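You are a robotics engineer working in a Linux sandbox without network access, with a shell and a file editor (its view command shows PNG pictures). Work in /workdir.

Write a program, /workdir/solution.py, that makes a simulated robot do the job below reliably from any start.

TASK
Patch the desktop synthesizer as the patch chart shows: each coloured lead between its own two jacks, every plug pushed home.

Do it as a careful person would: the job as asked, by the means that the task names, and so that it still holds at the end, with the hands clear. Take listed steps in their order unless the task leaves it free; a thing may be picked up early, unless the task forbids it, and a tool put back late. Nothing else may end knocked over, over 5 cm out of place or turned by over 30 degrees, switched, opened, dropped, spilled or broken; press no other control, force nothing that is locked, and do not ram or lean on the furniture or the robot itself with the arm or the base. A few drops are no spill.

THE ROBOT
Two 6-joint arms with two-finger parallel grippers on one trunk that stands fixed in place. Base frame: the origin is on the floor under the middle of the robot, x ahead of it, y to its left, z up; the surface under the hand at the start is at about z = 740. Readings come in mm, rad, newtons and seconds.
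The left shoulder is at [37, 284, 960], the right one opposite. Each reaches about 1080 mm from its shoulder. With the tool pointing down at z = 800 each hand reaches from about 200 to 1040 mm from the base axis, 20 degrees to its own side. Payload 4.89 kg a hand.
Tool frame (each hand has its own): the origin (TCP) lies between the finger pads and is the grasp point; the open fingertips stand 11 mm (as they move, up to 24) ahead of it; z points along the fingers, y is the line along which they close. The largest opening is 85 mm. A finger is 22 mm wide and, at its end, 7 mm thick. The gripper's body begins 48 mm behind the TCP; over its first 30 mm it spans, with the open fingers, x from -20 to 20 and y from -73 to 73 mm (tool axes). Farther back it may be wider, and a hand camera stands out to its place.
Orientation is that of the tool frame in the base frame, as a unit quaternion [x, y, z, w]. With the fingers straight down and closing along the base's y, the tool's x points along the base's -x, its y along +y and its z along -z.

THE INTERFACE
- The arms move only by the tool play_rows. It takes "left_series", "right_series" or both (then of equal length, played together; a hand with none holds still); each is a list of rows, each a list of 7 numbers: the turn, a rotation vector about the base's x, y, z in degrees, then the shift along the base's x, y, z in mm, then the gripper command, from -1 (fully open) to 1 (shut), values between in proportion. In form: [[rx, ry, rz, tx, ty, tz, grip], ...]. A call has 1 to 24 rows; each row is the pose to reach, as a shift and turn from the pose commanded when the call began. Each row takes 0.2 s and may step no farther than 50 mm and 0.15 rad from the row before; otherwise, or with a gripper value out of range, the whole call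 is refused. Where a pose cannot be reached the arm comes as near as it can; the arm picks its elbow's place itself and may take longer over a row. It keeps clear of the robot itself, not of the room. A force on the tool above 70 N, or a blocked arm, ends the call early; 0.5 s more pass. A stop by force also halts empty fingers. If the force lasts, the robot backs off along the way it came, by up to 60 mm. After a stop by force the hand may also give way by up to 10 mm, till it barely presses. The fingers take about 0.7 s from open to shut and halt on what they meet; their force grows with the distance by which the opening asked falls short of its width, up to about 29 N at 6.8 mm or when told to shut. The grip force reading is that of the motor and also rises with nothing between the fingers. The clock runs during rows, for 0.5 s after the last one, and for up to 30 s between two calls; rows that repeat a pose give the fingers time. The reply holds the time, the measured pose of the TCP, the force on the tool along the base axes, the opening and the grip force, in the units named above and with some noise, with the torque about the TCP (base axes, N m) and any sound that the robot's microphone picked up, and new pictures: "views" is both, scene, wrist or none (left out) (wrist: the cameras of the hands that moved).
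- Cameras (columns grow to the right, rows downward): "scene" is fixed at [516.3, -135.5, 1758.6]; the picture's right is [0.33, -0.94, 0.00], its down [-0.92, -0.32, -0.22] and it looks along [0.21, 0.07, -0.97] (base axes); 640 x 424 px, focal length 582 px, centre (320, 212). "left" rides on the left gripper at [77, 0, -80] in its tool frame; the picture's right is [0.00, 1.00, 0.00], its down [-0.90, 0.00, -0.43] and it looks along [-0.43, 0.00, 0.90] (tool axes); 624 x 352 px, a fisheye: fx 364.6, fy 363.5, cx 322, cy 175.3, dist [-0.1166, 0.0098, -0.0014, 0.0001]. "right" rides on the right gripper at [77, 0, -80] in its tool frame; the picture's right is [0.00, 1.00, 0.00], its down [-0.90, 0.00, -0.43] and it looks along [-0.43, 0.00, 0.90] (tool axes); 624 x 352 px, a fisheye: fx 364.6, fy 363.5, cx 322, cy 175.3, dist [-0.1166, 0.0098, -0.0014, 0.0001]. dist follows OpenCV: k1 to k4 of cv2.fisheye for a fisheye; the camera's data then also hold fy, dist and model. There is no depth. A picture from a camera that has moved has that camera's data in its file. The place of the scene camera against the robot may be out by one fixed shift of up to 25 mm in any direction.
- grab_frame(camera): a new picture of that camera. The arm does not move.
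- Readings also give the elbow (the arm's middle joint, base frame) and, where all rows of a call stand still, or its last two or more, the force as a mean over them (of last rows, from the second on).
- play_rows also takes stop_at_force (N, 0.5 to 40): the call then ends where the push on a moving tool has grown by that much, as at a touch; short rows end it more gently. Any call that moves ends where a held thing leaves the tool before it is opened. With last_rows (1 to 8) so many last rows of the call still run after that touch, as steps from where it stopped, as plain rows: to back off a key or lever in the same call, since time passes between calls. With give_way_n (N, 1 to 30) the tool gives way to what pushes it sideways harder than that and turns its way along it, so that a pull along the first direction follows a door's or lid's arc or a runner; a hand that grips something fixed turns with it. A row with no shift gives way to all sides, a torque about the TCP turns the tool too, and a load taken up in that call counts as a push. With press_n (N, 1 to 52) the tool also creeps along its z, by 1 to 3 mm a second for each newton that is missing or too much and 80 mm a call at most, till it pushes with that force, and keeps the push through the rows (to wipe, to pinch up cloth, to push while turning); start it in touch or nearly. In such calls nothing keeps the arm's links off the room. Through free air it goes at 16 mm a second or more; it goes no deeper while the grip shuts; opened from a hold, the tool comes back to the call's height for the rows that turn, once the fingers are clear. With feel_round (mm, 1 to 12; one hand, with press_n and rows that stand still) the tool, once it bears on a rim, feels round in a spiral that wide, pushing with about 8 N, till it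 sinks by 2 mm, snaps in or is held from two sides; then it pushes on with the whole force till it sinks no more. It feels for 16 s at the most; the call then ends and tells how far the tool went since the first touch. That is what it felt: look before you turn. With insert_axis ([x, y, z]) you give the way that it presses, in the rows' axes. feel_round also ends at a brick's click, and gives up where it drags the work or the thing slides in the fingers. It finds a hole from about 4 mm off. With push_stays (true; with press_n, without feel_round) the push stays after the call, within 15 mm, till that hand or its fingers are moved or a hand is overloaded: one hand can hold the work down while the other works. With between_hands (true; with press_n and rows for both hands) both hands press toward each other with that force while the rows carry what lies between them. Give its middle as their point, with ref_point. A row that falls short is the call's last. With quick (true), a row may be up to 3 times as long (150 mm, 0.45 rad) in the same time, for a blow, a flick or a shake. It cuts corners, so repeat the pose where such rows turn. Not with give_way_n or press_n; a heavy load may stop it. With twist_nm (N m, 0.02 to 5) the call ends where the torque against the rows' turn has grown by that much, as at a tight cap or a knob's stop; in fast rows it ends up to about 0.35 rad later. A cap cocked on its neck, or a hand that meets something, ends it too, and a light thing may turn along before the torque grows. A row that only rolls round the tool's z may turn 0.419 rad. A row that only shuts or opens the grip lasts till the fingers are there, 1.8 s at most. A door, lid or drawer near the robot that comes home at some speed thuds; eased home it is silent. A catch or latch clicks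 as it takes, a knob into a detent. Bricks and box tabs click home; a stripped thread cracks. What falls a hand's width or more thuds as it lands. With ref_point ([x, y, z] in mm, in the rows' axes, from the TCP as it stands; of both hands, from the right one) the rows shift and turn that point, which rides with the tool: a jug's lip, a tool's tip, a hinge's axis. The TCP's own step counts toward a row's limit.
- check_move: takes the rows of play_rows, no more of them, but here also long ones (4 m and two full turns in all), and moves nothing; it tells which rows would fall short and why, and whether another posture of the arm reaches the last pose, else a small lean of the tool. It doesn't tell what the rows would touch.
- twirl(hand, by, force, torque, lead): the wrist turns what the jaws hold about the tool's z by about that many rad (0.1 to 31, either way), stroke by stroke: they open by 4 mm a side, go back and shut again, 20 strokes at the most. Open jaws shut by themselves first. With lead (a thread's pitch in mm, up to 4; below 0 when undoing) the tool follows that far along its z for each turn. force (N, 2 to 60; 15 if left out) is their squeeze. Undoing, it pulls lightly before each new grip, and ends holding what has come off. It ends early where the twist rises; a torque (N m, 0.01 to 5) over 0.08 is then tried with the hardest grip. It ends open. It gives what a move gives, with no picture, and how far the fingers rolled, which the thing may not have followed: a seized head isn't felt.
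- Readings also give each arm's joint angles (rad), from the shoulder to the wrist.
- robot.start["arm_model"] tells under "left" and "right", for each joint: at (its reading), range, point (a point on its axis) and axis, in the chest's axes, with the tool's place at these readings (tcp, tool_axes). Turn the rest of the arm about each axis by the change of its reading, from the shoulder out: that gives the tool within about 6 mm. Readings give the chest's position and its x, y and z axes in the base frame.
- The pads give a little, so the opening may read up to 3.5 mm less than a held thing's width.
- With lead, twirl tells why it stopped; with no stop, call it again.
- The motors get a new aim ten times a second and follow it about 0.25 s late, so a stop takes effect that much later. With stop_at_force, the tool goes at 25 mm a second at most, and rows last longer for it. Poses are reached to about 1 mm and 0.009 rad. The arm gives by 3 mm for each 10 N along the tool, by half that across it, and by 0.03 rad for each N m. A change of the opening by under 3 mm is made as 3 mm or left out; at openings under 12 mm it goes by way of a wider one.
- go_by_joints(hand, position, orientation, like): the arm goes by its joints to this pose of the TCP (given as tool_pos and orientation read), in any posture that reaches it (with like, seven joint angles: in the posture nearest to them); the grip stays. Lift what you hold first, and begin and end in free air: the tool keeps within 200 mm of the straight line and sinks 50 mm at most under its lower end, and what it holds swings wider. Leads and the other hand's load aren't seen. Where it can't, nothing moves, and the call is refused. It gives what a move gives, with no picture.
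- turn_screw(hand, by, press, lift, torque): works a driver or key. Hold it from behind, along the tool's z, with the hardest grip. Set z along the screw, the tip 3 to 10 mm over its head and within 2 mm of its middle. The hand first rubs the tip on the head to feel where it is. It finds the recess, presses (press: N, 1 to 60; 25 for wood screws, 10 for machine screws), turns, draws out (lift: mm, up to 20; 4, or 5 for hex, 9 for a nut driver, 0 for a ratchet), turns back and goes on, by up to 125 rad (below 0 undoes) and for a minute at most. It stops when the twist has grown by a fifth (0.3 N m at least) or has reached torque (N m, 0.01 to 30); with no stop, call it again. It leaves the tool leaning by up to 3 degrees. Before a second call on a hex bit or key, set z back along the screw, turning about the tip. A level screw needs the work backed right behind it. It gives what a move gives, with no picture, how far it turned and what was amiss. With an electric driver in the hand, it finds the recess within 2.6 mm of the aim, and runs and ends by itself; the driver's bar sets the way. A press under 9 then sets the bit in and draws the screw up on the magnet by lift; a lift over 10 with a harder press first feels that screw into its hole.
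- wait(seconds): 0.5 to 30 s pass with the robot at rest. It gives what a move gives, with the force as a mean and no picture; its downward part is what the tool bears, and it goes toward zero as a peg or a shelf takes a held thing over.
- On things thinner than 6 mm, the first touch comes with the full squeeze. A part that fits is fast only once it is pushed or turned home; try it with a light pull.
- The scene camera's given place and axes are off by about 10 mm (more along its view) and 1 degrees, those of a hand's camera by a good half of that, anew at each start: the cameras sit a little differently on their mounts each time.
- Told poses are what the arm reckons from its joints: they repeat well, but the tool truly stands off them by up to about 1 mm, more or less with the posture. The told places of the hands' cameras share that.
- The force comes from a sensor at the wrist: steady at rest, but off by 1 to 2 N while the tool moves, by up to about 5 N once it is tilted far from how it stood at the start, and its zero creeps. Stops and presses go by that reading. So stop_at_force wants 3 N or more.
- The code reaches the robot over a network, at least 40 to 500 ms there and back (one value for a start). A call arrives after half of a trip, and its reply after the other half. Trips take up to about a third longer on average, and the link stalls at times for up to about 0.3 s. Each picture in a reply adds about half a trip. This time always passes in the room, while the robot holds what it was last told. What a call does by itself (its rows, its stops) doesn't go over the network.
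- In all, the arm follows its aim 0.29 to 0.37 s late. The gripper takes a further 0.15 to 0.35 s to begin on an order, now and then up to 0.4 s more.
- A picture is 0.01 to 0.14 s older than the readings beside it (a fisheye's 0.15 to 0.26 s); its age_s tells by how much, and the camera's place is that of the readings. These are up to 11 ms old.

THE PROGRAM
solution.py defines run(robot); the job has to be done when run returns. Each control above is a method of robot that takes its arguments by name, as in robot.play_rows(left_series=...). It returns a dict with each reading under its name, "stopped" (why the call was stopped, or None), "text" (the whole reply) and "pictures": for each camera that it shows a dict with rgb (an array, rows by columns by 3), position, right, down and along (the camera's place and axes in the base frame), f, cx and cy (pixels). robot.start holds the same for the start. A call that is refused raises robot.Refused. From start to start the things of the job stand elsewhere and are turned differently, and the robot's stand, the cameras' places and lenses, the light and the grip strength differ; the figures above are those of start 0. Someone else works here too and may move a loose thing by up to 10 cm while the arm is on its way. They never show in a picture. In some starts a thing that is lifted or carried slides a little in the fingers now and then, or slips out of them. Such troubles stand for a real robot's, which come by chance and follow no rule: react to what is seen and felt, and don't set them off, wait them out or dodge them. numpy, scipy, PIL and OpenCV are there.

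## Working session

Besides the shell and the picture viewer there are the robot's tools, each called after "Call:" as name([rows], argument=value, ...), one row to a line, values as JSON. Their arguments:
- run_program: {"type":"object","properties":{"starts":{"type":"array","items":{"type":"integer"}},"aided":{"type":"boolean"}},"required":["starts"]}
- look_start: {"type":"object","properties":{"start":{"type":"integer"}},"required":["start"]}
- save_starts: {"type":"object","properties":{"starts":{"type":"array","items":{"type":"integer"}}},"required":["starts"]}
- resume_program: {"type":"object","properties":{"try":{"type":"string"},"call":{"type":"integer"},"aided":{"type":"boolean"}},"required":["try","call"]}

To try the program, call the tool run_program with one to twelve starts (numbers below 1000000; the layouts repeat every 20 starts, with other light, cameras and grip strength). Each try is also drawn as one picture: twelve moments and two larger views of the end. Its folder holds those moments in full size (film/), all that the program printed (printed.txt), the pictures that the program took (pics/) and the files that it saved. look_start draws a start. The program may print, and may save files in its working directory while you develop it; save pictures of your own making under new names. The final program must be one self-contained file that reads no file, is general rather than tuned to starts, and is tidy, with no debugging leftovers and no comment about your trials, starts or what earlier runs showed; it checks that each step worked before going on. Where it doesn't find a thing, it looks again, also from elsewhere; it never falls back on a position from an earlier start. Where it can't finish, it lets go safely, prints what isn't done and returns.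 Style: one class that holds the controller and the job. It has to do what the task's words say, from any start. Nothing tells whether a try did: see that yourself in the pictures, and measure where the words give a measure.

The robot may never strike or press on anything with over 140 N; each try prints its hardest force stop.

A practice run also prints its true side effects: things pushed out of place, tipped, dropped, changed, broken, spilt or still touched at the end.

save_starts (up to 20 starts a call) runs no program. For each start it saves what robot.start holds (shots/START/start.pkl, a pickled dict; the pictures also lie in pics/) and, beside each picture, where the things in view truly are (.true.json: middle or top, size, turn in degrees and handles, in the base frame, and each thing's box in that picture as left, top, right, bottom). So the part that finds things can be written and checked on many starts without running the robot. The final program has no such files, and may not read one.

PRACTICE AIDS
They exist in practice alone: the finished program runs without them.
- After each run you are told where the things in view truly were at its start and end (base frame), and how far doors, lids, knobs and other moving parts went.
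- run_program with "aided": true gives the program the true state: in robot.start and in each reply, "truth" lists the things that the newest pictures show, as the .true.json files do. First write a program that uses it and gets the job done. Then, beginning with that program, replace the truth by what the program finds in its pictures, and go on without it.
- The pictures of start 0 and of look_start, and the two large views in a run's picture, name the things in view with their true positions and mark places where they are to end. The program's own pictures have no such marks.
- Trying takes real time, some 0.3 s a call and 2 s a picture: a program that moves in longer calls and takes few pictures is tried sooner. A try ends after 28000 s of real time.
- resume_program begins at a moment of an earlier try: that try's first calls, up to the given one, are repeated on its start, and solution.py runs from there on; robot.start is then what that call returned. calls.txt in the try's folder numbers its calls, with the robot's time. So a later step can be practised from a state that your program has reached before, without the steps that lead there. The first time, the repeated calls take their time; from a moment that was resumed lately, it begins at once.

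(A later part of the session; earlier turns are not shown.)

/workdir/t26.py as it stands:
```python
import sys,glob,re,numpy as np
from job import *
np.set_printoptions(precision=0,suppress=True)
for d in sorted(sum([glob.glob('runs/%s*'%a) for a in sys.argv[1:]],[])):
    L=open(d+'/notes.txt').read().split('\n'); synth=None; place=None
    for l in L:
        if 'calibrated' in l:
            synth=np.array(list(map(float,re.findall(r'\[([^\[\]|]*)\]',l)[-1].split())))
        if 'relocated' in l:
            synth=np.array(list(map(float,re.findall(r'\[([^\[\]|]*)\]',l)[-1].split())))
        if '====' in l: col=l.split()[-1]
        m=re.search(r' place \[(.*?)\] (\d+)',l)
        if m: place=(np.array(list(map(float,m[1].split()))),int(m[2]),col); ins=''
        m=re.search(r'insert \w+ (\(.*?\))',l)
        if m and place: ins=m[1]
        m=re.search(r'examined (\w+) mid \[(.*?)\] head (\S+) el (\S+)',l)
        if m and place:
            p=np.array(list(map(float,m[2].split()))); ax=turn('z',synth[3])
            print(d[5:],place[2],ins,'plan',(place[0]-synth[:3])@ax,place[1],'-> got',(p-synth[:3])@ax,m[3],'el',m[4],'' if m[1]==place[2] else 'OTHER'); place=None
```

Call:
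run_program(starts=[88,89,81,83,85,86,90,92,93,95,96,99], aided=true)

```text
start 88: the program ran to its end; ended at 1187 s after 482 calls; force stops 0; side effects: none; picture: runs/026_start88/film.png
truly, at the start (base frame, mm): red synth lead middle [779.0, -327.0, 742.0]; red mini plug middle [661.0, -308.0, 746.0], turned 91.0 degrees; red mini plug middle [661.0, -348.0, 746.0], turned 91.0 degrees; blue synth lead middle [907.0, 150.0, 742.0]; blue mini plug middle [789.0, 169.0, 746.0], turned 90.0 degrees; blue mini plug middle [789.0, 129.0, 746.0], turned 90.0 degrees; yellow synth lead middle [923.0, -378.0, 742.0]; yellow mini plug middle [803.0, -373.0, 746.0], turned 97.0 degrees; yellow mini plug middle [808.0, -413.0, 746.0], turned 97.0 degrees; green synth lead middle [772.0, 90.0, 742.0]; green mini plug middle [659.0, 130.0, 746.0], turned 80.0 degrees; green mini plug middle [652.0, 91.0, 746.0], turned 80.0 degrees; white synth lead middle [810.0, 193.0, 742.0]; white mini plug middle [706.0, 227.0, 746.0], turned 63.0 degrees; white mini plug middle [688.0, 191.0, 746.0], turned 63.0 degrees; valve middle [661.0, 420.0, 791.0], turned -90.0 degrees
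truly, at the end (base frame, mm): red synth lead middle [861.0, 16.0, 812.0]; red mini plug middle [788.0, 30.0, 800.0], turned -26.0 degrees; red mini plug middle [794.0, -12.0, 800.0], turned 101.0 degrees; blue synth lead middle [833.0, 0.0, 821.0]; blue mini plug middle [806.0, -95.0, 800.0], turned 103.0 degrees; blue mini plug middle [740.0, 23.0, 800.0], turned -142.0 degrees; yellow synth lead middle [835.0, -47.0, 835.0]; yellow mini plug middle [812.0, -136.0, 800.0], turned 102.0 degrees; yellow mini plug middle [746.0, -19.0, 800.0], turned 132.0 degrees; green synth lead middle [862.0, -152.0, 816.0]; green mini plug middle [765.0, -143.0, 800.0], turned 93.0 degrees; green mini plug middle [818.0, -178.0, 800.0], turned 129.0 degrees; white synth lead middle [824.0, -160.0, 841.0]; white mini plug middle [759.0, -102.0, 800.0], turned 99.0 degrees; white mini plug middle [771.0, -185.0, 800.0], turned -143.0 degrees; valve middle [661.0, 420.0, 791.0], turned -90.0 degrees
All leads are patched.
clock 1187.2 real 2010

start 89: the program ran to its end; ended at 2435 s after 789 calls; force stops 0; side effects: none; picture: runs/026_start89/film.png
truly, at the start (base frame, mm): red synth lead middle [716.0, -159.0, 742.0]; red mini plug middle [596.0, -152.0, 746.0], turned 96.0 degrees; red mini plug middle [601.0, -191.0, 746.0], turned 96.0 degrees; blue synth lead middle [728.0, 345.0, 743.0]; blue mini plug middle [610.0, 327.0, 746.0], turned 109.0 degrees; blue mini plug middle [623.0, 289.0, 746.0], turned 109.0 degrees; yellow synth lead middle [711.0, -287.0, 742.0]; yellow mini plug middle [596.0, -256.0, 746.0], turned 85.0 degrees; yellow mini plug middle [592.0, -296.0, 746.0], turned 85.0 degrees; green synth lead middle [790.0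, 192.0, 742.0]; green mini plug middle [693.0, 263.0, 746.0], turned 63.0 degrees; green mini plug middle [675.0, 227.0, 746.0], turned 63.0 degrees; white synth lead middle [819.0, 348.0, 743.0]; white mini plug middle [704.0, 380.0, 746.0], turned 83.0 degrees; white mini plug middle [700.0, 340.0, 746.0], turned 84.0 degrees; valve middle [681.0, 520.0, 791.0], turned -90.0 degrees
truly, at the end (base frame, mm): red synth lead middle [847.0, 138.0, 819.0]; red mini plug middle [781.0, 136.0, 800.0], turned 57.0 degrees; red mini plug middle [779.0, 94.0, 800.0], turned 88.0 degrees; blue synth lead middle [772.0, 130.0, 859.0]; blue mini plug middle [774.0, 10.0, 800.0], turned 89.0 degrees; blue mini plug middle [734.0, 139.0, 800.0], turned -119.0 degrees; yellow synth lead middle [811.0, 51.0, 824.0]; yellow mini plug middle [731.0, 97.0, 800.0], turned -35.0 degrees; yellow mini plug middle [771.0, -32.0, 800.0], turned 90.0 degrees; green synth lead middle [798.0, -80.0, 829.0]; green mini plug middle [724.0, -29.0, 800.0], turned 87.0 degrees; green mini plug middle [769.0, -74.0, 800.0], turned -54.0 degrees; white synth lead middle [709.0, -13.0, 831.0]; white mini plug middle [721.0, -71.0, 800.0], turned -157.0 degrees; white mini plug middle [726.0, 13.0, 800.0], turned 25.0 degrees; valve middle [681.0, 520.0, 791.0], turned -90.0 degrees
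the fingers didn't close on the white plug alone
the fingers didn't close on the white plug alone
the fingers didn't close on the white plug alone
All leads are patched.
clock 2435.3 real 4087

start 81: the program ran to its end; ended at 1222 s after 505 calls; force stops 0; side effects: none; picture: runs/026_start81/film.png
truly, at the start (base frame, mm): red synth lead middle [826.0, -224.0, 742.0]; red mini plug middle [710.0, -209.0, 746.0], turned 97.0 degrees; red mini plug middle [715.0, -249.0, 746.0], turned 97.0 degrees; blue synth lead middle [872.0, 270.0, 743.0]; blue mini plug middle [765.0, 319.0, 746.0], turned 71.0 degrees; blue mini plug middle [751.0, 281.0, 746.0], turned 71.0 degrees; yellow synth lead middle [777.0, -332.0, 742.0]; yellow mini plug middle [665.0, -290.0, 746.0], turned 79.0 degrees; yellow mini plug middle [658.0, -330.0, 746.0], turned 79.0 degrees; green synth lead middle [847.0, 210.0, 742.0]; green mini plug middle [761.0, 218.0, 746.0], turned 106.0 degrees; green mini plug middle [772.0, 180.0, 746.0], turned 106.0 degrees; white synth lead middle [855.0, 375.0, 742.0]; white mini plug middle [741.0, 412.0, 746.0], turned 82.0 degrees; white mini plug middle [735.0, 372.0, 746.0], turned 82.0 degrees; valve middle [611.0, 520.0, 791.0], turned -90.0 degrees
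truly, at the end (base frame, mm): red synth lead middle [808.0, 90.0, 811.0]; red mini plug middle [739.0, 107.0, 800.0], turned -22.0 degrees; red mini plug middle [739.0, 65.0, 800.0], turned 97.0 degrees; blue synth lead middle [783.0, 70.0, 821.0]; blue mini plug middle [691.0, 107.0, 800.0], turned 79.0 degrees; blue mini plug middle [739.0, -19.0, 800.0], turned 96.0 degrees; yellow synth lead middle [773.0, 23.0, 830.0]; yellow mini plug middle [739.0, -61.0, 800.0], turned 91.0 degrees; yellow mini plug middle [691.0, 65.0, 800.0], turned -136.0 degrees; green synth lead middle [758.0, -80.0, 847.0]; green mini plug middle [691.0, -61.0, 800.0], turned 89.0 degrees; green mini plug middle [739.0, -103.0, 800.0], turned 106.0 degrees; white synth lead middle [762.0, -56.0, 859.0]; white mini plug middle [692.0, -103.0, 800.0], turned 81.0 degrees; white mini plug middle [691.0, -19.0, 800.0], turned 98.0 degrees; valve middle [611.0, 520.0, 791.0], turned -90.0 degrees
All leads are patched.
clock 1222.4 real 2140

start 83: the program ran to its end; ended at 1297 s after 512 calls; force stops 0; side effects: none; picture: runs/026_start83/film.png
truly, at the start (base frame, mm): red synth lead middle [795.0, -325.0, 743.0]; red mini plug middle [676.0, -300.0, 746.0], turned 109.0 degrees; red mini plug middle [689.0, -338.0, 746.0], turned 109.0 degrees; blue synth lead middle [699.0, 180.0, 747.0]; blue mini plug middle [590.0, 226.0, 746.0], turned 76.0 degrees; blue mini plug middle [580.0, 188.0, 746.0], turned 75.0 degrees; yellow synth lead middle [716.0, -296.0, 742.0]; yellow mini plug middle [598.0, -320.0, 746.0], turned 111.0 degrees; yellow mini plug middle [613.0, -357.0, 746.0], turned 111.0 degrees; green synth lead middle [808.0, 206.0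, 743.0]; green mini plug middle [698.0, 162.0, 746.0], turned 124.0 degrees; green mini plug middle [718.0, 127.0, 746.0], turned 116.0 degrees; white synth lead middle [793.0, 210.0, 745.0]; white mini plug middle [681.0, 247.0, 746.0], turned 86.0 degrees; white mini plug middle [672.0, 207.0, 746.0], turned 81.0 degrees; valve middle [561.0, 420.0, 791.0], turned -90.0 degrees
truly, at the end (base frame, mm): red synth lead middle [621.0, 20.0, 815.0]; red mini plug middle [661.0, 40.0, 800.0], turned -71.0 degrees; red mini plug middle [664.0, -2.0, 800.0], turned 99.0 degrees; blue synth lead middle [702.0, 1.0, 819.0]; blue mini plug middle [613.0, 36.0, 800.0], turned 91.0 degrees; blue mini plug middle [670.0, -85.0, 800.0], turned 102.0 degrees; yellow synth lead middle [700.0, -35.0, 827.0]; yellow mini plug middle [616.0, -5.0, 800.0], turned -17.0 degrees; yellow mini plug middle [674.0, -127.0, 800.0], turned 95.0 degrees; green synth lead middle [719.0, -139.0, 818.0]; green mini plug middle [677.0, -169.0, 800.0], turned -64.0 degrees; green mini plug middle [626.0, -131.0, 800.0], turned 92.0 degrees; white synth lead middle [693.0, -126.0, 843.0]; white mini plug middle [623.0, -89.0, 800.0], turned -90.0 degrees; white mini plug middle [629.0, -173.0, 800.0], turned -88.0 degrees; valve middle [561.0, 420.0, 791.0], turned -90.0 degrees
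the left hand has no free way
All leads are patched.
clock 1297.4 real 2198

start 85: the program ran to its end; ended at 2149 s after 733 calls; force stops 0; side effects: none; picture: runs/026_start85/film.png
truly, at the start (base frame, mm): red synth lead middle [893.0, -365.0, 742.0]; red mini plug middle [783.0, -356.0, 746.0], turned 117.0 degrees; red mini plug middle [801.0, -391.0, 746.0], turned 117.0 degrees; blue synth lead middle [938.0, 130.0, 742.0]; blue mini plug middle [827.0, 175.0, 746.0], turned 77.0 degrees; blue mini plug middle [818.0, 134.0, 746.0], turned 79.0 degrees; yellow synth lead middle [775.0, -406.0, 742.0]; yellow mini plug middle [657.0, -391.0, 746.0], turned 123.0 degrees; yellow mini plug middle [679.0, -424.0, 746.0], turned 123.0 degrees; green synth lead middle [795.0, 160.0, 742.0]; green mini plug middle [681.0, 122.0, 746.0], turned 118.0 degrees; green mini plug middle [700.0, 87.0, 746.0], turned 118.0 degrees; white synth lead middle [903.0, 255.0, 742.0]; white mini plug middle [784.0, 261.0, 746.0], turned 96.0 degrees; white mini plug middle [788.0, 222.0, 746.0], turned 96.0 degrees; valve middle [661.0, 370.0, 791.0], turned -90.0 degrees
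truly, at the end (base frame, mm): red synth lead middle [825.0, -67.0, 815.0]; red mini plug middle [777.0, -22.0, 800.0], turned -79.0 degrees; red mini plug middle [779.0, -64.0, 800.0], turned 86.0 degrees; blue synth lead middle [825.0, -68.0, 818.0]; blue mini plug middle [729.0, -25.0, 800.0], turned 78.0 degrees; blue mini plug middle [783.0, -148.0, 800.0], turned 98.0 degrees; yellow synth lead middle [716.0, -120.0, 798.0]; yellow mini plug middle [731.0, -67.0, 800.0], turned -71.0 degrees; yellow mini plug middle [785.0, -190.0, 800.0], turned 99.0 degrees; green synth lead middle [749.0, -248.0, 819.0]; green mini plug middle [737.0, -193.0, 800.0], turned 96.0 degrees; green mini plug middle [787.0, -232.0, 800.0], turned -43.0 degrees; white synth lead middle [806.0, -185.0, 832.0]; white mini plug middle [739.0, -234.0, 800.0], turned 102.0 degrees; white mini plug middle [735.0, -151.0, 800.0], turned 88.0 degrees; valve middle [661.0, 370.0, 791.0], turned -90.0 degrees
the fingers met something beside the blue plug
the yellow plug didn't go into its jack
a move fell short (stopped in row 2 (right hand): 
All leads are patched.
clock 2148.8 real 3510

start 86: the program ran to its end; ended at 2075 s after 718 calls; force stops 0; side effects: none; picture: runs/026_start86/film.png
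truly, at the start (base frame, mm): red synth lead middle [823.0, -274.0, 742.0]; red mini plug middle [707.0, -254.0, 746.0], turned 91.0 degrees; red mini plug middle [707.0, -294.0, 746.0], turned 91.0 degrees; blue synth lead middle [828.0, 200.0, 745.0]; blue mini plug middle [741.0, 279.0, 746.0], turned 62.0 degrees; blue mini plug middle [715.0, 247.0, 746.0], turned 58.0 degrees; yellow synth lead middle [723.0, -367.0, 742.0]; yellow mini plug middle [626.0, -297.0, 746.0], turned 64.0 degrees; yellow mini plug middle [608.0, -333.0, 746.0], turned 64.0 degrees; green synth lead middle [816.0, 159.0, 745.0]; green mini plug middle [698.0, 187.0, 746.0], turned 80.0 degrees; green mini plug middle [699.0, 151.0, 746.0], turned 80.0 degrees; white synth lead middle [712.0, 293.0, 742.0]; white mini plug middle [617.0, 305.0, 746.0], turned 58.0 degrees; white mini plug middle [596.0, 272.0, 746.0], turned 58.0 degrees; valve middle [611.0, 470.0, 791.0], turned -90.0 degrees
truly, at the end (base frame, mm): red synth lead middle [802.0, 63.0, 813.0]; red mini plug middle [732.0, 87.0, 800.0], turned 7.0 degrees; red mini plug middle [730.0, 45.0, 800.0], turned 94.0 degrees; blue synth lead middle [775.0, 43.0, 832.0]; blue mini plug middle [684.0, 89.0, 800.0], turned 141.0 degrees; blue mini plug middle [726.0, -39.0, 800.0], turned 103.0 degrees; yellow synth lead middle [762.0, 3.0, 825.0]; yellow mini plug middle [682.0, 47.0, 800.0], turned -20.0 degrees; yellow mini plug middle [724.0, -81.0, 800.0], turned 89.0 degrees; green synth lead middle [689.0, -40.0, 821.0]; green mini plug middle [722.0, -123.0, 800.0], turned 131.0 degrees; green mini plug middle [676.0, -79.0, 800.0], turned 84.0 degrees; white synth lead middle [649.0, -62.0, 798.0]; white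 mini plug middle [678.0, -37.0, 800.0], turned 87.0 degrees; white mini plug middle [674.0, -121.0, 800.0], turned -105.0 degrees; brass thumb nut middle [626.0, 647.0, 905.0], turned -90.0 degrees
the fingers met something beside the green plug
the fingers met something beside the green plug
no green plug can be found
the fingers met something beside the green plug
the fingers met something beside the green plug
the fingers met something beside the green plug
the fingers met something beside the green plug
the fingers met something beside the green plug
the fingers met something beside the green plug
the fingers met something beside the green plug
the fingers met something beside the green plug
All leads are patched.
clock 2075.2 real 2977

start 90: the program ran to its end; ended at 1200 s after 497 calls; force stops 0; side effects: none; picture: runs/026_start90/film.png
truly, at the start (base frame, mm): red synth lead middle [754.0, -267.0, 742.0]; red mini plug middle [653.0, -255.0, 746.0], turned 110.0 degrees; red mini plug middle [666.0, -293.0, 746.0], turned 110.0 degrees; blue synth lead middle [747.0, 231.0, 743.0]; blue mini plug middle [630.0, 270.0, 746.0], turned 76.0 degrees; blue mini plug middle [633.0, 238.0, 746.0], turned 81.0 degrees; yellow synth lead middle [665.0, -323.0, 742.0]; yellow mini plug middle [558.0, -265.0, 746.0], turned 79.0 degrees; yellow mini plug middle [550.0, -305.0, 746.0], turned 79.0 degrees; green synth lead middle [689.0, 188.0, 742.0]; green mini plug middle [569.0, 194.0, 746.0], turned 92.0 degrees; green mini plug middle [574.0, 155.0, 746.0], turned 97.0 degrees; white synth lead middle [654.0, 306.0, 742.0]; white mini plug middle [541.0, 344.0, 746.0], turned 81.0 degrees; white mini plug middle [535.0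, 305.0, 746.0], turned 81.0 degrees; valve middle [581.0, 470.0, 791.0], turned -90.0 degrees
truly, at the end (base frame, mm): red synth lead middle [633.0, 95.0, 810.0]; red mini plug middle [631.0, 91.0, 800.0], turned -86.0 degrees; red mini plug middle [631.0, 49.0, 800.0], turned 101.0 degrees; blue synth lead middle [677.0, 44.0, 819.0]; blue mini plug middle [583.0, 91.0, 800.0], turned 27.0 degrees; blue mini plug middle [632.0, -35.0, 800.0], turned 85.0 degrees; yellow synth lead middle [665.0, 7.0, 826.0]; yellow mini plug middle [632.0, -76.0, 800.0], turned 87.0 degrees; yellow mini plug middle [583.0, 49.0, 800.0], turned 122.0 degrees; green synth lead middle [680.0, -84.0, 822.0]; green mini plug middle [584.0, -77.0, 800.0], turned 82.0 degrees; green mini plug middle [633.0, -119.0, 800.0], turned 116.0 degrees; white synth lead middle [639.0, -109.0, 847.0]; white mini plug middle [584.0, -35.0, 800.0], turned 84.0 degrees; white mini plug middle [585.0, -119.0, 800.0], turned -63.0 degrees; valve middle [511.0, 470.0, 791.0], turned -90.0 degrees
the fingers met something beside the blue plug
All leads are patched.
clock 1200.2 real 2076

start 92: the program ran to its end; ended at 1481 s after 624 calls; force stops 0; side effects: none; picture: runs/026_start92/film.png
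truly, at the start (base frame, mm): red synth lead middle [876.0, -298.0, 742.0]; red mini plug middle [761.0, -264.0, 746.0], turned 84.0 degrees; red mini plug middle [757.0, -304.0, 746.0], turned 84.0 degrees; blue synth lead middle [852.0, 236.0, 742.0]; blue mini plug middle [733.0, 249.0, 746.0], turned 93.0 degrees; blue mini plug middle [735.0, 209.0, 746.0], turned 93.0 degrees; yellow synth lead middle [751.0, -341.0, 742.0]; yellow mini plug middle [632.0, -329.0, 746.0], turned 94.0 degrees; yellow mini plug middle [635.0, -369.0, 746.0], turned 94.0 degrees; green synth lead middle [763.0, 192.0, 742.0]; green mini plug middle [642.0, 194.0, 746.0], turned 124.0 degrees; green mini plug middle [665.0, 161.0, 746.0], turned 124.0 degrees; white synth lead middle [760.0, 294.0, 742.0]; white mini plug middle [641.0, 292.0, 746.0], turned 101.0 degrees; white mini plug middle [648.0, 252.0, 746.0], turned 101.0 degrees; valve middle [611.0, 470.0, 791.0], turned -90.0 degrees
truly, at the end (base frame, mm): red synth lead middle [799.0, 36.0, 813.0]; red mini plug middle [731.0, 67.0, 800.0], turned -55.0 degrees; red mini plug middle [729.0, 25.0, 800.0], turned 97.0 degrees; blue synth lead middle [666.0, 29.0, 803.0]; blue mini plug middle [683.0, 71.0, 800.0], turned 8.0 degrees; blue mini plug middle [723.0, -58.0, 800.0], turned 84.0 degrees; yellow synth lead middle [757.0, -17.0, 821.0]; yellow mini plug middle [720.0, -100.0, 800.0], turned 88.0 degrees; yellow mini plug middle [681.0, 29.0, 800.0], turned -133.0 degrees; green synth lead middle [761.0, -130.0, 825.0]; green mini plug middle [717.0, -142.0, 800.0], turned 158.0 degrees; green mini plug middle [672.0, -97.0, 800.0], turned 91.0 degrees; white synth lead middle [743.0, -101.0, 845.0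]; white mini plug middle [670.0, -139.0, 800.0], turned -48.0 degrees; white mini plug middle [675.0, -55.0, 800.0], turned 88.0 degrees; valve middle [611.0, 470.0, 791.0], turned -90.0 degrees
the blue plug didn't go into its jack
the fingers met something beside the green plug
All leads are patched.
clock 1481.4 real 2701

start 93: the program ran to its end; ended at 1227 s after 485 calls; force stops 0; side effects: none; picture: runs/026_start93/film.png
truly, at the start (base frame, mm): red synth lead middle [797.0, -346.0, 742.0]; red mini plug middle [685.0, -303.0, 746.0], turned 79.0 degrees; red mini plug middle [677.0, -343.0, 746.0], turned 79.0 degrees; blue synth lead middle [940.0, 210.0, 742.0]; blue mini plug middle [826.0, 240.0, 746.0], turned 85.0 degrees; blue mini plug middle [819.0, 193.0, 746.0], turned 92.0 degrees; yellow synth lead middle [878.0, -405.0, 742.0]; yellow mini plug middle [762.0, -378.0, 746.0], turned 86.0 degrees; yellow mini plug middle [760.0, -418.0, 746.0], turned 87.0 degrees; green synth lead middle [853.0, 177.0, 743.0]; green mini plug middle [736.0, 139.0, 746.0], turned 116.0 degrees; green mini plug middle [762.0, 107.0, 746.0], turned 116.0 degrees; white synth lead middle [768.0, 232.0, 742.0]; white mini plug middle [653.0, 264.0, 746.0], turned 84.0 degrees; white mini plug middle [649.0, 224.0, 746.0], turned 84.0 degrees; valve middle [661.0, 420.0, 791.0], turned -90.0 degrees
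truly, at the end (base frame, mm): red synth lead middle [830.0, 19.0, 815.0]; red mini plug middle [761.0, 22.0, 800.0], turned -58.0 degrees; red mini plug middle [766.0, -19.0, 800.0], turned 102.0 degrees; blue synth lead middle [811.0, -17.0, 823.0]; blue mini plug middle [713.0, 17.0, 800.0], turned 120.0 degrees; blue mini plug middle [776.0, -103.0, 800.0], turned 105.0 degrees; yellow synth lead middle [803.0, -56.0, 821.0]; yellow mini plug middle [781.0, -144.0, 800.0], turned 100.0 degrees; yellow mini plug middle [718.0, -25.0, 800.0], turned 131.0 degrees; green synth lead middle [814.0, -124.0, 837.0]; green mini plug middle [786.0, -186.0, 800.0], turned 168.0 degrees; green mini plug middle [733.0, -150.0, 800.0], turned 90.0 degrees; white synth lead middle [804.0, -141.0, 850.0]; white mini plug middle [739.0, -192.0, 800.0], turned 106.0 degrees; white mini plug middle [728.0, -109.0, 800.0], turned 99.0 degrees; valve middle [661.0, 420.0, 791.0], turned -90.0 degrees
All leads are patched.
clock 1227.3 real 2167

start 95: the program ran to its end; ended at 1579 s after 588 calls; force stops 0; side effects: none; picture: runs/026_start95/film.png
truly, at the start (base frame, mm): red synth lead middle [679.0, -211.0, 742.0]; red mini plug middle [564.0, -242.0, 746.0], turned 115.0 degrees; red mini plug middle [580.0, -278.0, 746.0], turned 115.0 degrees; blue synth lead middle [666.0, 90.0, 742.0]; blue mini plug middle [549.0, 115.0, 746.0], turned 87.0 degrees; blue mini plug middle [547.0, 75.0, 746.0], turned 87.0 degrees; yellow synth lead middle [692.0, -371.0, 742.0]; yellow mini plug middle [572.0, -365.0, 746.0], turned 97.0 degrees; yellow mini plug middle [577.0, -404.0, 746.0], turned 97.0 degrees; green synth lead middle [836.0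, 90.0, 742.0]; green mini plug middle [719.0, 97.0, 746.0], turned 90.0 degrees; green mini plug middle [719.0, 57.0, 746.0], turned 90.0 degrees; white synth lead middle [836.0, 227.0, 742.0]; white mini plug middle [719.0, 254.0, 746.0], turned 87.0 degrees; white mini plug middle [717.0, 214.0, 746.0], turned 87.0 degrees; valve middle [631.0, 370.0, 791.0], turned -90.0 degrees
truly, at the end (base frame, mm): red synth lead middle [801.0, -45.0, 833.0]; red mini plug middle [730.0, -63.0, 800.0], turned 92.0 degrees; red mini plug middle [732.0, -21.0, 800.0], turned 68.0 degrees; blue synth lead middle [742.0, -67.0, 815.0]; blue mini plug middle [684.0, -18.0, 800.0], turned -68.0 degrees; blue mini plug middle [726.0, -146.0, 800.0], turned 95.0 degrees; yellow synth lead middle [752.0, -98.0, 837.0]; yellow mini plug middle [682.0, -60.0, 800.0], turned -29.0 degrees; yellow mini plug middle [723.0, -188.0, 800.0], turned 90.0 degrees; green synth lead middle [675.0, -248.0, 817.0]; green mini plug middle [675.0, -186.0, 800.0], turned 96.0 degrees; green mini plug middle [721.0, -230.0, 800.0], turned -90.0 degrees; white synth lead middle [686.0, -147.0, 846.0]; white mini plug middle [673.0, -228.0, 800.0], turned 23.0 degrees; white mini plug middle [678.0, -144.0, 800.0], turned 89.0 degrees; valve middle [561.0, 370.0, 791.0], turned -90.0 degrees
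the blue plug didn't go into its jack
All leads are patched.
clock 1579.3 real 2666

start 96: the program ran to its end; ended at 1306 s after 521 calls; force stops 0; side effects: none; picture: runs/026_start96/film.png
truly, at the start (base frame, mm): red synth lead middle [831.0, -341.0, 742.0]; red mini plug middle [715.0, -310.0, 746.0], turned 85.0 degrees; red mini plug middle [711.0, -350.0, 746.0], turned 85.0 degrees; blue synth lead middle [816.0, 273.0, 744.0]; blue mini plug middle [706.0, 224.0, 746.0], turned 124.0 degrees; blue mini plug middle [729.0, 191.0, 746.0], turned 124.0 degrees; yellow synth lead middle [736.0, -369.0, 742.0]; yellow mini plug middle [616.0, -352.0, 746.0], turned 118.0 degrees; yellow mini plug middle [635.0, -388.0, 746.0], turned 118.0 degrees; green synth lead middle [846.0, 115.0, 742.0]; green mini plug middle [747.0, 129.0, 746.0], turned 82.0 degrees; green mini plug middle [742.0, 89.0, 746.0], turned 82.0 degrees; white synth lead middle [759.0, 237.0, 742.0]; white mini plug middle [642.0, 211.0, 746.0], turned 112.0 degrees; white mini plug middle [657.0, 174.0, 746.0], turned 112.0 degrees; desktop synthesizer middle [744.0, -105.0, 772.0], turned -95.0 degrees
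truly, at the end (base frame, mm): red synth lead middle [811.0, 7.0, 811.0]; red mini plug middle [744.0, 21.0, 800.0], turned -29.0 degrees; red mini plug middle [740.0, -20.0, 800.0], turned 83.0 degrees; blue synth lead middle [783.0, -29.0, 821.0]; blue mini plug middle [696.0, 26.0, 800.0], turned 97.0 degrees; blue mini plug middle [732.0, -104.0, 800.0], turned 72.0 degrees; yellow synth lead middle [707.0, -64.0, 824.0]; yellow mini plug middle [692.0, -16.0, 800.0], turned -93.0 degrees; yellow mini plug middle [728.0, -146.0, 800.0], turned 93.0 degrees; green synth lead middle [705.0, -128.0, 844.0]; green mini plug middle [680.0, -141.0, 800.0], turned 86.0 degrees; green mini plug middle [724.0, -188.0, 800.0], turned 107.0 degrees; white synth lead middle [743.0, -149.0, 864.0]; white mini plug middle [684.0, -100.0, 800.0], turned 88.0 degrees; white mini plug middle [676.0, -183.0, 800.0], turned -123.0 degrees; valve middle [611.0, 420.0, 791.0], turned -90.0 degrees
the green plug didn't go into its jack
All leads are patched.
clock 1306.2 real 2292

start 99: the program ran to its end; ended at 1291 s after 493 calls; force stops 0; side effects: none; picture: runs/026_start99/film.png
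truly, at the start (base frame, mm): red synth lead middle [854.0, -320.0, 742.0]; red mini plug middle [734.0, -315.0, 746.0], turned 97.0 degrees; red mini plug middle [740.0, -355.0, 746.0], turned 97.0 degrees; blue synth lead middle [826.0, 214.0, 742.0]; blue mini plug middle [707.0, 224.0, 746.0], turned 95.0 degrees; blue mini plug middle [710.0, 184.0, 746.0], turned 95.0 degrees; yellow synth lead middle [844.0, -411.0, 742.0]; yellow mini plug middle [726.0, -388.0, 746.0], turned 89.0 degrees; yellow mini plug middle [725.0, -428.0, 746.0], turned 89.0 degrees; green synth lead middle [858.0, 127.0, 742.0]; green mini plug middle [740.0, 145.0, 746.0], turned 91.0 degrees; green mini plug middle [741.0, 105.0, 746.0], turned 91.0 degrees; white synth lead middle [861.0, 283.0, 742.0]; white mini plug middle [743.0, 305.0, 746.0], turned 89.0 degrees; white mini plug middle [742.0, 265.0, 746.0], turned 89.0 degrees; valve middle [661.0, 420.0, 791.0], turned -90.0 degrees
truly, at the end (base frame, mm): red synth lead middle [881.0, -6.0, 821.0]; red mini plug middle [818.0, 30.0, 800.0], turned 59.0 degrees; red mini plug middle [808.0, -11.0, 800.0], turned 82.0 degrees; blue synth lead middle [848.0, -14.0, 822.0]; blue mini plug middle [788.0, -92.0, 800.0], turned 80.0 degrees; blue mini plug middle [771.0, 41.0, 800.0], turned -124.0 degrees; yellow synth lead middle [831.0, -58.0, 832.0]; yellow mini plug middle [778.0, -133.0, 800.0], turned 79.0 degrees; yellow mini plug middle [761.0, 1.0, 800.0], turned -152.0 degrees; green synth lead middle [797.0, -183.0, 829.0]; green mini plug middle [731.0, -122.0, 800.0], turned 75.0 degrees; green mini plug middle [768.0, -174.0, 800.0], turned -81.0 degrees; white synth lead middle [801.0, -129.0, 849.0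]; white mini plug middle [721.0, -162.0, 800.0], turned -6.0 degrees; white mini plug middle [741.0, -81.0, 800.0], turned 76.0 degrees; valve middle [661.0, 420.0, 791.0], turned -90.0 degrees
All leads are patched.
clock 1291.3 real 2183
```

```bash
cd /workdir; grep -h "TROUBLE\| down \|examined\|grasp \|place\|closed" runs/026_start86/notes.txt | awk -F'[][|]' '$2>=290' | sed 's/ free z.*||/ ||/' | cut -c1-190
```

```text
[301|806|v72] examined green mid [741.3 207.9 745.9] head 209 el 0.0 sc 0.68 [0.69 0.64] || gre along 0.8 side -1.6 z -0.1 tilt 90
[301|806|v72] grasp left slant 39 depth 5 side_z 0.00 cost -6.8
[304|814|v73] down [1.42 3.1  7.29] [-0.02  5.78 16.12]
[305|817|v73] TROUBLE advance the fingers met something beside the green plug
[327|891|v90] examined green mid [741.7 208.  745.9] head 211 el 0.0 sc 0.66 [0.67 0.63] || gre along 0.4 side -1.3 z -0.1 tilt 90
[327|891|v90] grasp left slant 39 depth 5 side_z 0.00 cost -6.8
[330|900|v91] down [1.66 3.55 7.69] [ 0.51  5.97 18.24]
[331|902|v91] TROUBLE advance the fingers met something beside the green plug
[347|955|v104] TROUBLE advance no green plug can be found
[367|1022|v118] examined green mid [741.4 207.8 745.9] head 211 el 0.0 sc 0.67 [0.68 0.64] || gre along 0.8 side -1.3 z -0.1 tilt 90
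[367|1022|v118] grasp left slant 39 depth 5 side_z 0.00 cost -6.8
[370|1030|v119] down [1.58 3.93 7.19] [-0.8   6.48 18.18]
[371|1033|v119] TROUBLE advance the fingers met something beside the green plug
[386|1089|v133] examined green mid [741.5 207.8 745.9] head 211 el 0.0 sc 0.68 [0.69 0.65] || gre along 0.7 side -1.3 z -0.1 tilt 90
[386|1089|v133] grasp left slant 39 depth 5 side_z 0.00 cost -6.8
[389|1098|v134] down [1.57 3.38 7.29] [ 0.71  6.89 16.98]
[390|1101|v134] TROUBLE advance the fingers met something beside the green plug
[412|1174|v151] examined green mid [737.1 218.6 745.9] head 216 el 0.0 sc 0.67 [0.7  0.62] || gre along 0.2 side -0.6 z -0.1 tilt 90
[412|1174|v151] grasp left slant 33 depth 5 side_z 0.00 cost -5.5
[415|1183|v152] down [2.68 1.08 7.53] [ 3.45  0.17 17.52]
[416|1186|v152] TROUBLE advance the fingers met something beside the green plug
[425|1218|v160] examined green mid [741.2 207.4 745.9] head 211 el 0.0 sc 0.71 [0.73 0.67] || gre along 0.3 side -0.6 z -0.1 tilt 90
[425|1218|v160] grasp left slant 39 depth 5 side_z 0.00 cost -6.8
[428|1227|v161] down [2.16 2.99 8.29] [ 0.8   4.84 20.  ]
[429|1229|v161] TROUBLE advance the fingers met something beside the green plug
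[444|1285|v175] examined green mid [741.9 207.4 745.9] head 210 el 0.0 sc 0.71 [0.72 0.67] || gre along -0.4 side -0.3 z -0.1 tilt 90
[444|1285|v175] grasp left slant 39 depth 5 side_z 0.00 cost -6.8
[447|1294|v176] down [2.36 3.12 8.59] [ 1.13  4.   19.  ]
[448|1297|v176] TROUBLE advance the fingers met something beside the green plug
[455|1325|v182] examined white mid [618.3 304.3 745.9] head 149 el 0.0 sc 0.84 [0.83 0.81] || whi along 0.5 side -0.1 z -0.1 tilt 90
[455|1325|v182] grasp left slant 50 depth 5 side_z 0.00 cost -7.8
[459|1333|v183] down [ 0.43  0.54 -0.35] [ 0.    0.44 -0.33]
[460|1335|v183] closed 11.60 hold [ 3.2  0.  32.6] 49.9 hold [ 3.2  0.  33.5] 50.0
[461|1337|v183] place [674.09 218.81 745.9 ] 180 bare 1.00 rating 0.96 cost 18.70
[505|1464|v189] examined white mid [724.3 178.7 745.9] head 160 el 0.0 sc 0.90 [0.88 0.89] || whi along -0.6 side 0.4 z -0.1 tilt 90
[505|1464|v189] grasp left slant 10 depth 5 side_z 0.00 cost 18.3
[509|1474|v190] down [0.27 0.76 1.86] [-0.18 -1.4   3.65]
[510|1476|v190] closed 11.60 hold [13.2 -0.  23.7] 9.9 hold [13.2  0.  23.5] 10.0
[511|1478|v190] place [613.47 206.53 745.9 ] 210 bare 1.00 rating 0.96 cost 6.26
[525|1537|v195] examined white mid [613.7 205.2 745.9] head 180 el 0.0 sc 0.83 [0.77 0.85] || whi along -0.7 side -0.2 z -0.1 tilt 90
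[525|1537|v195] grasp left slant 50 depth 5 side_z 0.00 cost -7.8
[529|1545|v196] down [-0.02  1.41 -0.25] [ 0.03 -0.14  0.22]
[530|1547|v196] closed 11.60 hold [ 3.4  0.  33.2] 50.1 hold [ 3.2  0.  33.5] 50.0
[583|1695|v211] examined green mid [741.3 206.8 745.9] head 207 el 0.0 sc 0.72 [0.74 0.69] || gre along 0.0 side -1.0 z -0.1 tilt 90
[583|1695|v211] grasp left slant 45 depth 5 side_z 0.00 cost -7.3
[586|1704|v212] down [2.91 3.8  9.14] [ 4.07  4.4  22.69]
[587|1707|v212] TROUBLE advance the fingers met something beside the green plug
[596|1739|v220] examined green mid [741.1 206.7 745.9] head 208 el 0.0 sc 0.72 [0.74 0.69] || gre along 0.2 side -1.0 z -0.1 tilt 90
[596|1739|v220] grasp left slant 45 depth 5 side_z 0.00 cost -7.0
[599|1748|v221] down [2.74 3.17 9.14] [ 2.61  2.68 21.76]
[600|1750|v221] TROUBLE advance the fingers met something beside the green plug
[609|1781|v229] examined green mid [734.5 220.3 745.9] head 216 el 0.0 sc 0.74 [0.81 0.66] || gre along 0.2 side -1.5 z -0.1 tilt 90
[609|1781|v229] grasp left slant 33 depth 5 side_z 0.00 cost -5.5
[612|1789|v230] down [0.22 1.2  0.83] [1.3  1.18 9.28]
[613|1791|v230] TROUBLE advance the fingers met something beside the green plug
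[620|1820|v236] examined green mid [751.2 185.6 745.9] head 221 el 0.0 sc 0.88 [0.86 0.87] || gre along 0.0 side -0.4 z -0.1 tilt 90
[620|1820|v236] grasp left slant 39 depth 5 side_z 0.00 cost -6.8
[623|1828|v237] down [ 0.51  0.88 -0.81] [-0.27  0.02 -0.02]
[624|1830|v237] closed 11.60 hold [ 8.1 -0.  32.4] 39.0 hold [ 7.   0.  32.4] 39.0
[625|1832|v237] place [628.7  220.22 745.9 ] 210 bare 1.00 rating 1.00 cost 43.34
[671|1961|v243] examined green mid [581.3 196.1 748.9] head 98 el -11.0 sc 0.89 [0.85 0.89] || gre along -0.1 side 0.9 z 1.5 tilt 79
[671|1961|v243] grasp left slant 50 depth 8 side_z 0.00 cost -9.1
[675|1974|v244] down [ 0.29  1.33 -0.6 ] [ 0.23 -0.41 -0.27]
[676|1976|v244] closed 11.60 hold [ 4.9  0.  30.4] 50.0 hold [ 5.5  0.  31.5] 50.0
```

```bash
cd /workdir && grep -h "TROUBLE\| down \|examined\|grasp \|place\|closed\|insert\|pushed\|caught" runs/026_start89/notes.txt | awk -F'[][|]' '$2>=100' | sed 's/ free z.*||/ ||/' | cut -c1-170; python3 t26.py 026 | grep -v " red " | cut -c1-200
```

```text
[116|330|v29]   pushed 13.88 True
[130|375|v36] examined blue mid [612.6 329.1 745.9] head 199 el 0.0 sc 0.80 [0.82 0.76] || blu along -1.1 side -1.2 z -0.1 tilt 90
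[130|375|v36] grasp left slant 50 depth 5 side_z 0.00 cost -7.8
[133|383|v37] down [-0.32 -0.04  0.25] [ 0.43 -0.26 -0.4 ]
[134|385|v37] closed 11.50 hold [ 2.7  0.  33.5] 50.1 hold [ 3.2  0.  33.5] 50.0
[135|387|v37] place [617.63 200.18 745.9 ] 210 bare 1.00 rating 0.89 cost 18.15
[143|425|v37] insert blue (3, 0) yaw -3.49
[168|479|v38]   pushed 14.11 True
[182|525|v45] examined blue mid [619.5 132.8 749.5] head 183 el -17.5 sc 0.77 [0.73 0.78] || blu along -1.8 side -0.6 z 0.9 tilt 74
[182|525|v45] grasp left slant 50 depth 8 side_z 0.00 cost -9.2
[186|537|v46] down [ 0.06 -0.42 -0.36] [ 0.11 -0.28  0.2 ]
[187|539|v46] closed 11.50 hold [ 5.6  0.  31.4] 50.1 hold [ 5.5  0.  31.5] 50.0
[188|542|v46] insert blue (0, 1) yaw -3.49
[210|590|v47]   pushed 14.02 True
[224|632|v52] examined yellow mid [ 595.7 -295.5  745.9] head 174 el 0.0 sc 0.82 [0.78 0.83] || yel along -1.6 side -0.9 z -0.1 tilt 90
[224|632|v52] grasp right slant 50 depth 5 side_z 0.00 cost -7.8
[227|640|v53] down [ 0.69 -0.72 -0.15] [-0.19 -0.16 -0.18]
[228|642|v53] closed 11.50 hold [ 3.7  0.  34. ] 50.0 hold [ 3.2  0.  33.5] 50.0
[229|644|v53] insert yellow (4, 0) yaw -3.49
[252|693|v54]   pushed 13.84 True
[264|731|v59] examined yellow mid [ 634.9 -204.9  745.9] head 207 el 0.0 sc 0.83 [0.81 0.82] || yel along -1.5 side -0.6 z -0.1 tilt 90
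[264|731|v59] grasp right slant 39 depth 5 side_z 0.00 cost -6.1
[267|739|v60] down [ 0.08 -0.37  0.19] [ 0.44 -0.21 -0.03]
[268|741|v60] closed 11.50 hold [ 6.8  0.  32.4] 38.8 hold [ 7.   0.  32.4] 39.0
[273|762|v60] insert yellow (1, 1) yaw -3.49
[297|813|v61]   pushed 14.40 True
[311|858|v66] examined green mid [696.9 262.  745.9] head 154 el 0.0 sc 0.88 [0.84 0.89] || gre along -1.9 side -0.8 z -0.1 tilt 90
[311|858|v66] grasp left slant 39 depth 5 side_z 0.00 cost -6.5
[315|869|v67] down [-0.01 -0.15  0.29] [ 0.58 -0.04  0.21]
[316|872|v67] closed 11.50 hold [ 6.9  0.  32.7] 38.9 hold [ 7.   0.  32.4] 39.0
[319|882|v67] place [617.63 200.18 745.9 ] 210 bare 1.00 rating 0.89 cost 20.24
[327|920|v67] insert green (4, 1) yaw -3.49
[348|971|v68]   pushed 13.84 True
[360|1012|v73] examined green mid [676.9 186.3 753.1] head 174 el -27.3 sc 0.88 [0.84 0.88] || gre along -1.5 side -0.5 z 1.2 tilt 64
[360|1012|v73] grasp left slant 39 depth 8 side_z 0.00 cost -5.7
[364|1024|v74] down [ 0.45 -0.2  -0.6 ] [-0.14  0.23 -0.16]
[365|1026|v74] closed 11.50 hold [ 9.4  0.  29.8] 39.0 hold [ 8.9  0.  30.1] 39.0
[370|1050|v74] insert green (5, 0) yaw 26.51
[393|1097|v75]   pushed 13.75 True
[405|1140|v80] examined white mid [687.1 300.9 749.9] head 139 el -14.8 sc 0.91 [0.9  0.89] || whi along -0.7 side -0.5 z 1.4 tilt 75
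[405|1140|v80] grasp left slant 50 depth 8 side_z 0.00 cost -9.1
[409|1152|v81] down [-0.07  0.19 -0.31] [ 0.24  0.14 -0.57]
[410|1154|v81] closed 11.50 hold [ 5.5 -0.  31.2] 50.0 hold [ 5.5  0.  31.5] 50.0
[411|1156|v81] place [651.23 258.24 745.9 ] 180 bare 1.00 rating 0.96 cost 8.08
[419|1198|v81] insert white (3, 1) yaw -3.49
[443|1249|v82]   pushed 13.83 True
[468|1341|v96] examined white mid [898.1 179.1 821.5] head 123 el 55.2 sc 0.90 [0.86 0.86] || red along 3.6 side -69.4 z 23.1 tilt 0
[468|1341|v96] grasp left slant -20 depth 5 side_z 0.54 cost 31.8
[473|1362|v97] down [-0.34  0.71 -0.39] [0.15 0.28 0.21]
[474|1365|v97] closed 0.00 hold [ 8.5  0.  11.6] -20.2 hold [ 8.6  0.  11.8] -20.0
[479|1386|v97] TROUBLE advance the fingers didn't close on the white plug alone
[504|1490|v114] examined white mid [901.5 206.  801.2] head 53 el -38.0 sc 0.64 [0.78 0.58] || red along 102.7 side -42.2 z -0.1 tilt 0
[504|1490|v114] grasp left slant 45 depth 4 side_z 0.68 cost -0.2
[508|1505|v115] down [-0.08  0.45  0.07] [-0.5  -0.29  0.86]
[509|1507|v115] closed 0.00 hold [ 3.7  0.  34. ] 45.1 hold [ 4.2  0.  33.9] 45.0
[513|1522|v115] TROUBLE advance the fingers didn't close on the white plug alone
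[532|1596|v128] grasp left slant 50 depth 8 side_z 0.00 cost -9.0
[538|1615|v128] down [ 0.29  0.66 -0.64] [ 0.47 -0.37  0.19]
[539|1618|v128] closed 11.50 hold [ 5.3  0.  31. ] 49.9 hold [ 5.5  0.  31.5] 50.0
[540|1620|v128] place [711.21 269.44 745.9 ] 210 bare 1.00 rating 1.00 cost 18.58
[550|1668|v128] insert white (3, 1) yaw -3.43
[573|1720|v129]   pushed 13.92 True
[600|1816|v145] examined white mid [899.6 206.2 808.1] head 339 el -65.6 sc 0.74 [0.71 0.7 ] || whi along 33.4 side 36.3 z 8.3 tilt 74
[600|1816|v145] grasp left slant 55 depth 8 side_z 0.00 cost -7.9
[604|1829|v146] down [ 0.01  0.61 -0.45] [ 0.2   0.28 -0.07]
[605|1831|v146] closed 0.00 hold [ 3.4  0.  31.7] 55.1 hold [ 3.9  0.  31.7] 55.0
[609|1846|v146] TROUBLE advance the fingers didn't close on the white plug alone
[622|1903|v155] examined white mid [905.1 154.7 803.8] head 145 el 60.3 sc 0.90 [0.85 0.85] || red along -39.6 side -43.2 z 5.5 tilt 0
[622|1903|v155] grasp left slant 50 depth 8 side_z 0.00 cost -9.0
[626|1921|v155] down [-0.3   0.94 -0.44] [-0.21  0.28 -0.38]
[627|1923|v155] closed 11.50 hold [ 4.8 -0.  31.5] 50.0 hold [ 5.5  0.  31.5] 50.0
[628|1925|v155] place [617.71 214.52 745.9 ] 210 bare 1.00 rating 0.96 cost 37.02
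[638|1976|v155] insert white (3, 1) yaw -3.41
[660|2024|v156]   pushed 13.87 True
[687|2125|v172] examined white mid [903.1 181.1 805.5] head 178 el 70.1 sc 0.69 [0.65 0.67] || whi along -34.3 side -7.6 z 9.4 tilt 85
[687|2125|v172] grasp left slant 50 depth 8 side_z 0.00 cost -9.0
[691|2141|v172] down [-0.1   0.44 -0.54] [ 0.34 -0.29  0.67]
[692|2143|v172] closed 11.50 hold [ 5.1  0.  31.4] 50.0 hold [ 5.5  0.  31.5] 50.0
[693|2145|v172] place [771.01 265.49 745.9 ] 210 bare 1.00 rating 0.81 cost 43.32
[703|2200|v172] insert white (3, 1) yaw -3.41
[727|2258|v173]   pushed 14.21 True
[741|2306|v178] examined white mid [752.7 257.  745.9] head 346 el 0.0 sc 0.86 [0.82 0.86] || whi along 0.5 side 0.6 z -1.1 tilt 95
[741|2306|v178] grasp right slant 50 depth 5 side_z 0.00 cost -5.5
[745|2321|v179] down [-0.05 -1.64  0.15] [-0.37  0.38 -0.21]
[746|2323|v179] closed 11.50 hold [ 2.8 -0.  33.4] 50.0 hold [ 3.2  0.  33.5] 50.0
[747|2325|v179] insert white (5, 1) yaw -3.41
[774|2391|v180]   pushed 14.10 True
026_start81 blue (3, 0) plan [-45. 270. -44.] 180 -> got [ 39. 234. -34.] 104 el -32.7 
026_start81 green (4, 1) plan [-135. -270.  -44.] 180 -> got [-101. -219.  -42.] 247 el -7.7 
026_start83 blue (3, 0) plan [-30. -75.   6.] 150 -> got [-18. -57.   6.] 258 el 0.0 
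026_start83 yellow  plan [-105. -255.  -44.] 180 -> got [ -98. -254.  -44.] 227 el 0.0 
026_start83 green (4, 1) plan [-135. -285.  -44.] 180 -> got [-114. -260.  -44.] 232 el 0.0 
026_start85 blue  plan [-75. 345. -44.] 150 -> got [-74. 345. -44.] 147 el 0.0 
026_start85 blue (3, 0) plan [-15. 270. -44.] 210 -> got [ 22. 211. -30.] 123 el -39.2 
026_start85 yellow (4, 0) plan [-105. -270.  -44.] 180 -> got [ -83. -272.  -44.] 198 el 0.0 
026_start85 yellow  plan [-151. -226.  -44.] 150 -> got [-136. -186.  -44.] 169 el 0.0 
026_start85 yellow  plan [ -60. -255.  -44.] 150 -> got [ -66. -225.  -44.] 198 el 0.0 
026_start85 yellow  plan [-135.  180.  -44.] 300 -> got [-122.  146.  -44.] 334 el 0.0 
026_start85 green (4, 1) plan [-120.  240.  -44.] 210 -> got [-71. 202. -40.] 157 el -16.2 
026_start85 white  plan [-75. 360. -44.] 150 -> got [-75. 360. -41.] 153 el 3.5 
026_start86 blue (3, 0) plan [-75. 270. -43.] 180 -> got [-32. 227. -38.] 125 el -19.2 
026_start86 white (3, 1) plan [-75. 255. -43.] 180 -> got [-23. 217. -43.] 160 el 0.0 
026_start86 white  plan [-135.  240.  -43.] 210 -> got [-135.  239.  -43.] 180 el 0.0 
026_start86 green (4, 1) plan [-120.  255.  -43.] 210 -> got [-166.  229.  -40.] 98 el -11.0 
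026_start88 blue (3, 0) plan [ 15. 255. -43.] 210 -> got [ 61. 208. -30.] 99 el -39.9 
026_start88 green (4, 1) plan [-165. -255.  -43.] 180 -> got [-159. -248.  -43.] 218 el 0.0 
026_start89 blue (3, 0) plan [-180.  180.  -43.] 210 -> got [-174.  113.  -40.] 183 el -17.5 
026_start89 green (4, 1) plan [-180.  180.  -43.] 210 -> got [-120.  170.  -36.] 174 el -27.3 
026_start89 white (3, 1) plan [-150.  240.  -43.] 180 -> got [101. 176.  32.] 123 el 55.2 
026_start89 white (3, 1) plan [-90. 255. -43.] 210 -> got [102. 203.  19.] 339 el -65.6 
026_start89 white (3, 1) plan [-180.  195.  -43.] 210 -> got [107. 179.  16.] 178 el 70.1 
026_start89 white (3, 1) plan [-30. 255. -43.] 210 -> got [-48. 245. -43.] 346 el 0.0 
026_start90 blue (3, 0) plan [-60. 285. -44.] 180 -> got [ 40. 225. -35.] 101 el -28.0 
026_start90 green (4, 1) plan [-120. -285.  -44.] 150 -> got [-149. -281.  -44.] 223 el 0.0 
026_start92 blue (3, 0) plan [-30. -75.   6.] 120 -> got [ -16. -138.    6.] 206 el 0.0 
026_start92 blue  plan [ -17. -256.  -44.] 150 -> got [ -17. -248.  -44.] 180 el 0.0 
026_start92 green (4, 1) plan [-120.  255.  -44.] 210 -> got [-74. 213. -30.] 120 el -42.5 
026_start93 blue  plan [-45. 315. -45.] 150 -> got [-45. 315. -45.] 154 el 0.0 
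026_start93 blue (3, 0) plan [-75. 255. -45.] 210 -> got [-44. 212. -41.] 162 el -14.7 
026_start93 green (4, 1) plan [-75. 255. -45.] 240 -> got [-18. 249. -41.] 102 el -15.9 
026_start95 blue  plan [-178.  301.  -43.] 150 -> got [-120.  187.  -42.] 242 el -5.8 
026_start95 blue (3, 0) plan [-180.  180.  -43.] 60 -> got [-162.  202.  -43.] 239 el 0.0 
026_start95 green (4, 1) plan [-180.  180.  -43.] 240 -> got [-129.  171.  -40.] 184 el -15.5 
026_start95 white  plan [-75. 330. -43.] 150 -> got [-56. 356. -43.] 140 el 0.0 
026_start96 blue (3, 0) plan [-150.  210.  -44.] 240 -> got [-93. 190. -29.] 132 el -44.7 
026_start96 yellow (4, 0) plan [ -60. -285.  -44.] 180 -> got [ -42. -277.  -44.] 198 el 0.0 
026_start96 green (4, 1) plan [ -30. -300.  -44.] 180 -> got [ -21. -250.  -44.] 272 el 0.0 
026_start96 green  plan [ -89. -269.  -44.] 180 -> got [ -96. -269.  -44.] 200 el 0.0 
026_start99 blue (3, 0) plan [-180.  180.  -44.] 240 -> got [-154.  165.  -41.] 166 el 0.4 
026_start99 green (4, 1) plan [-180.  165.  -44.] 240 -> got [-163.  143.  -44.] 185 el 0.0 
```

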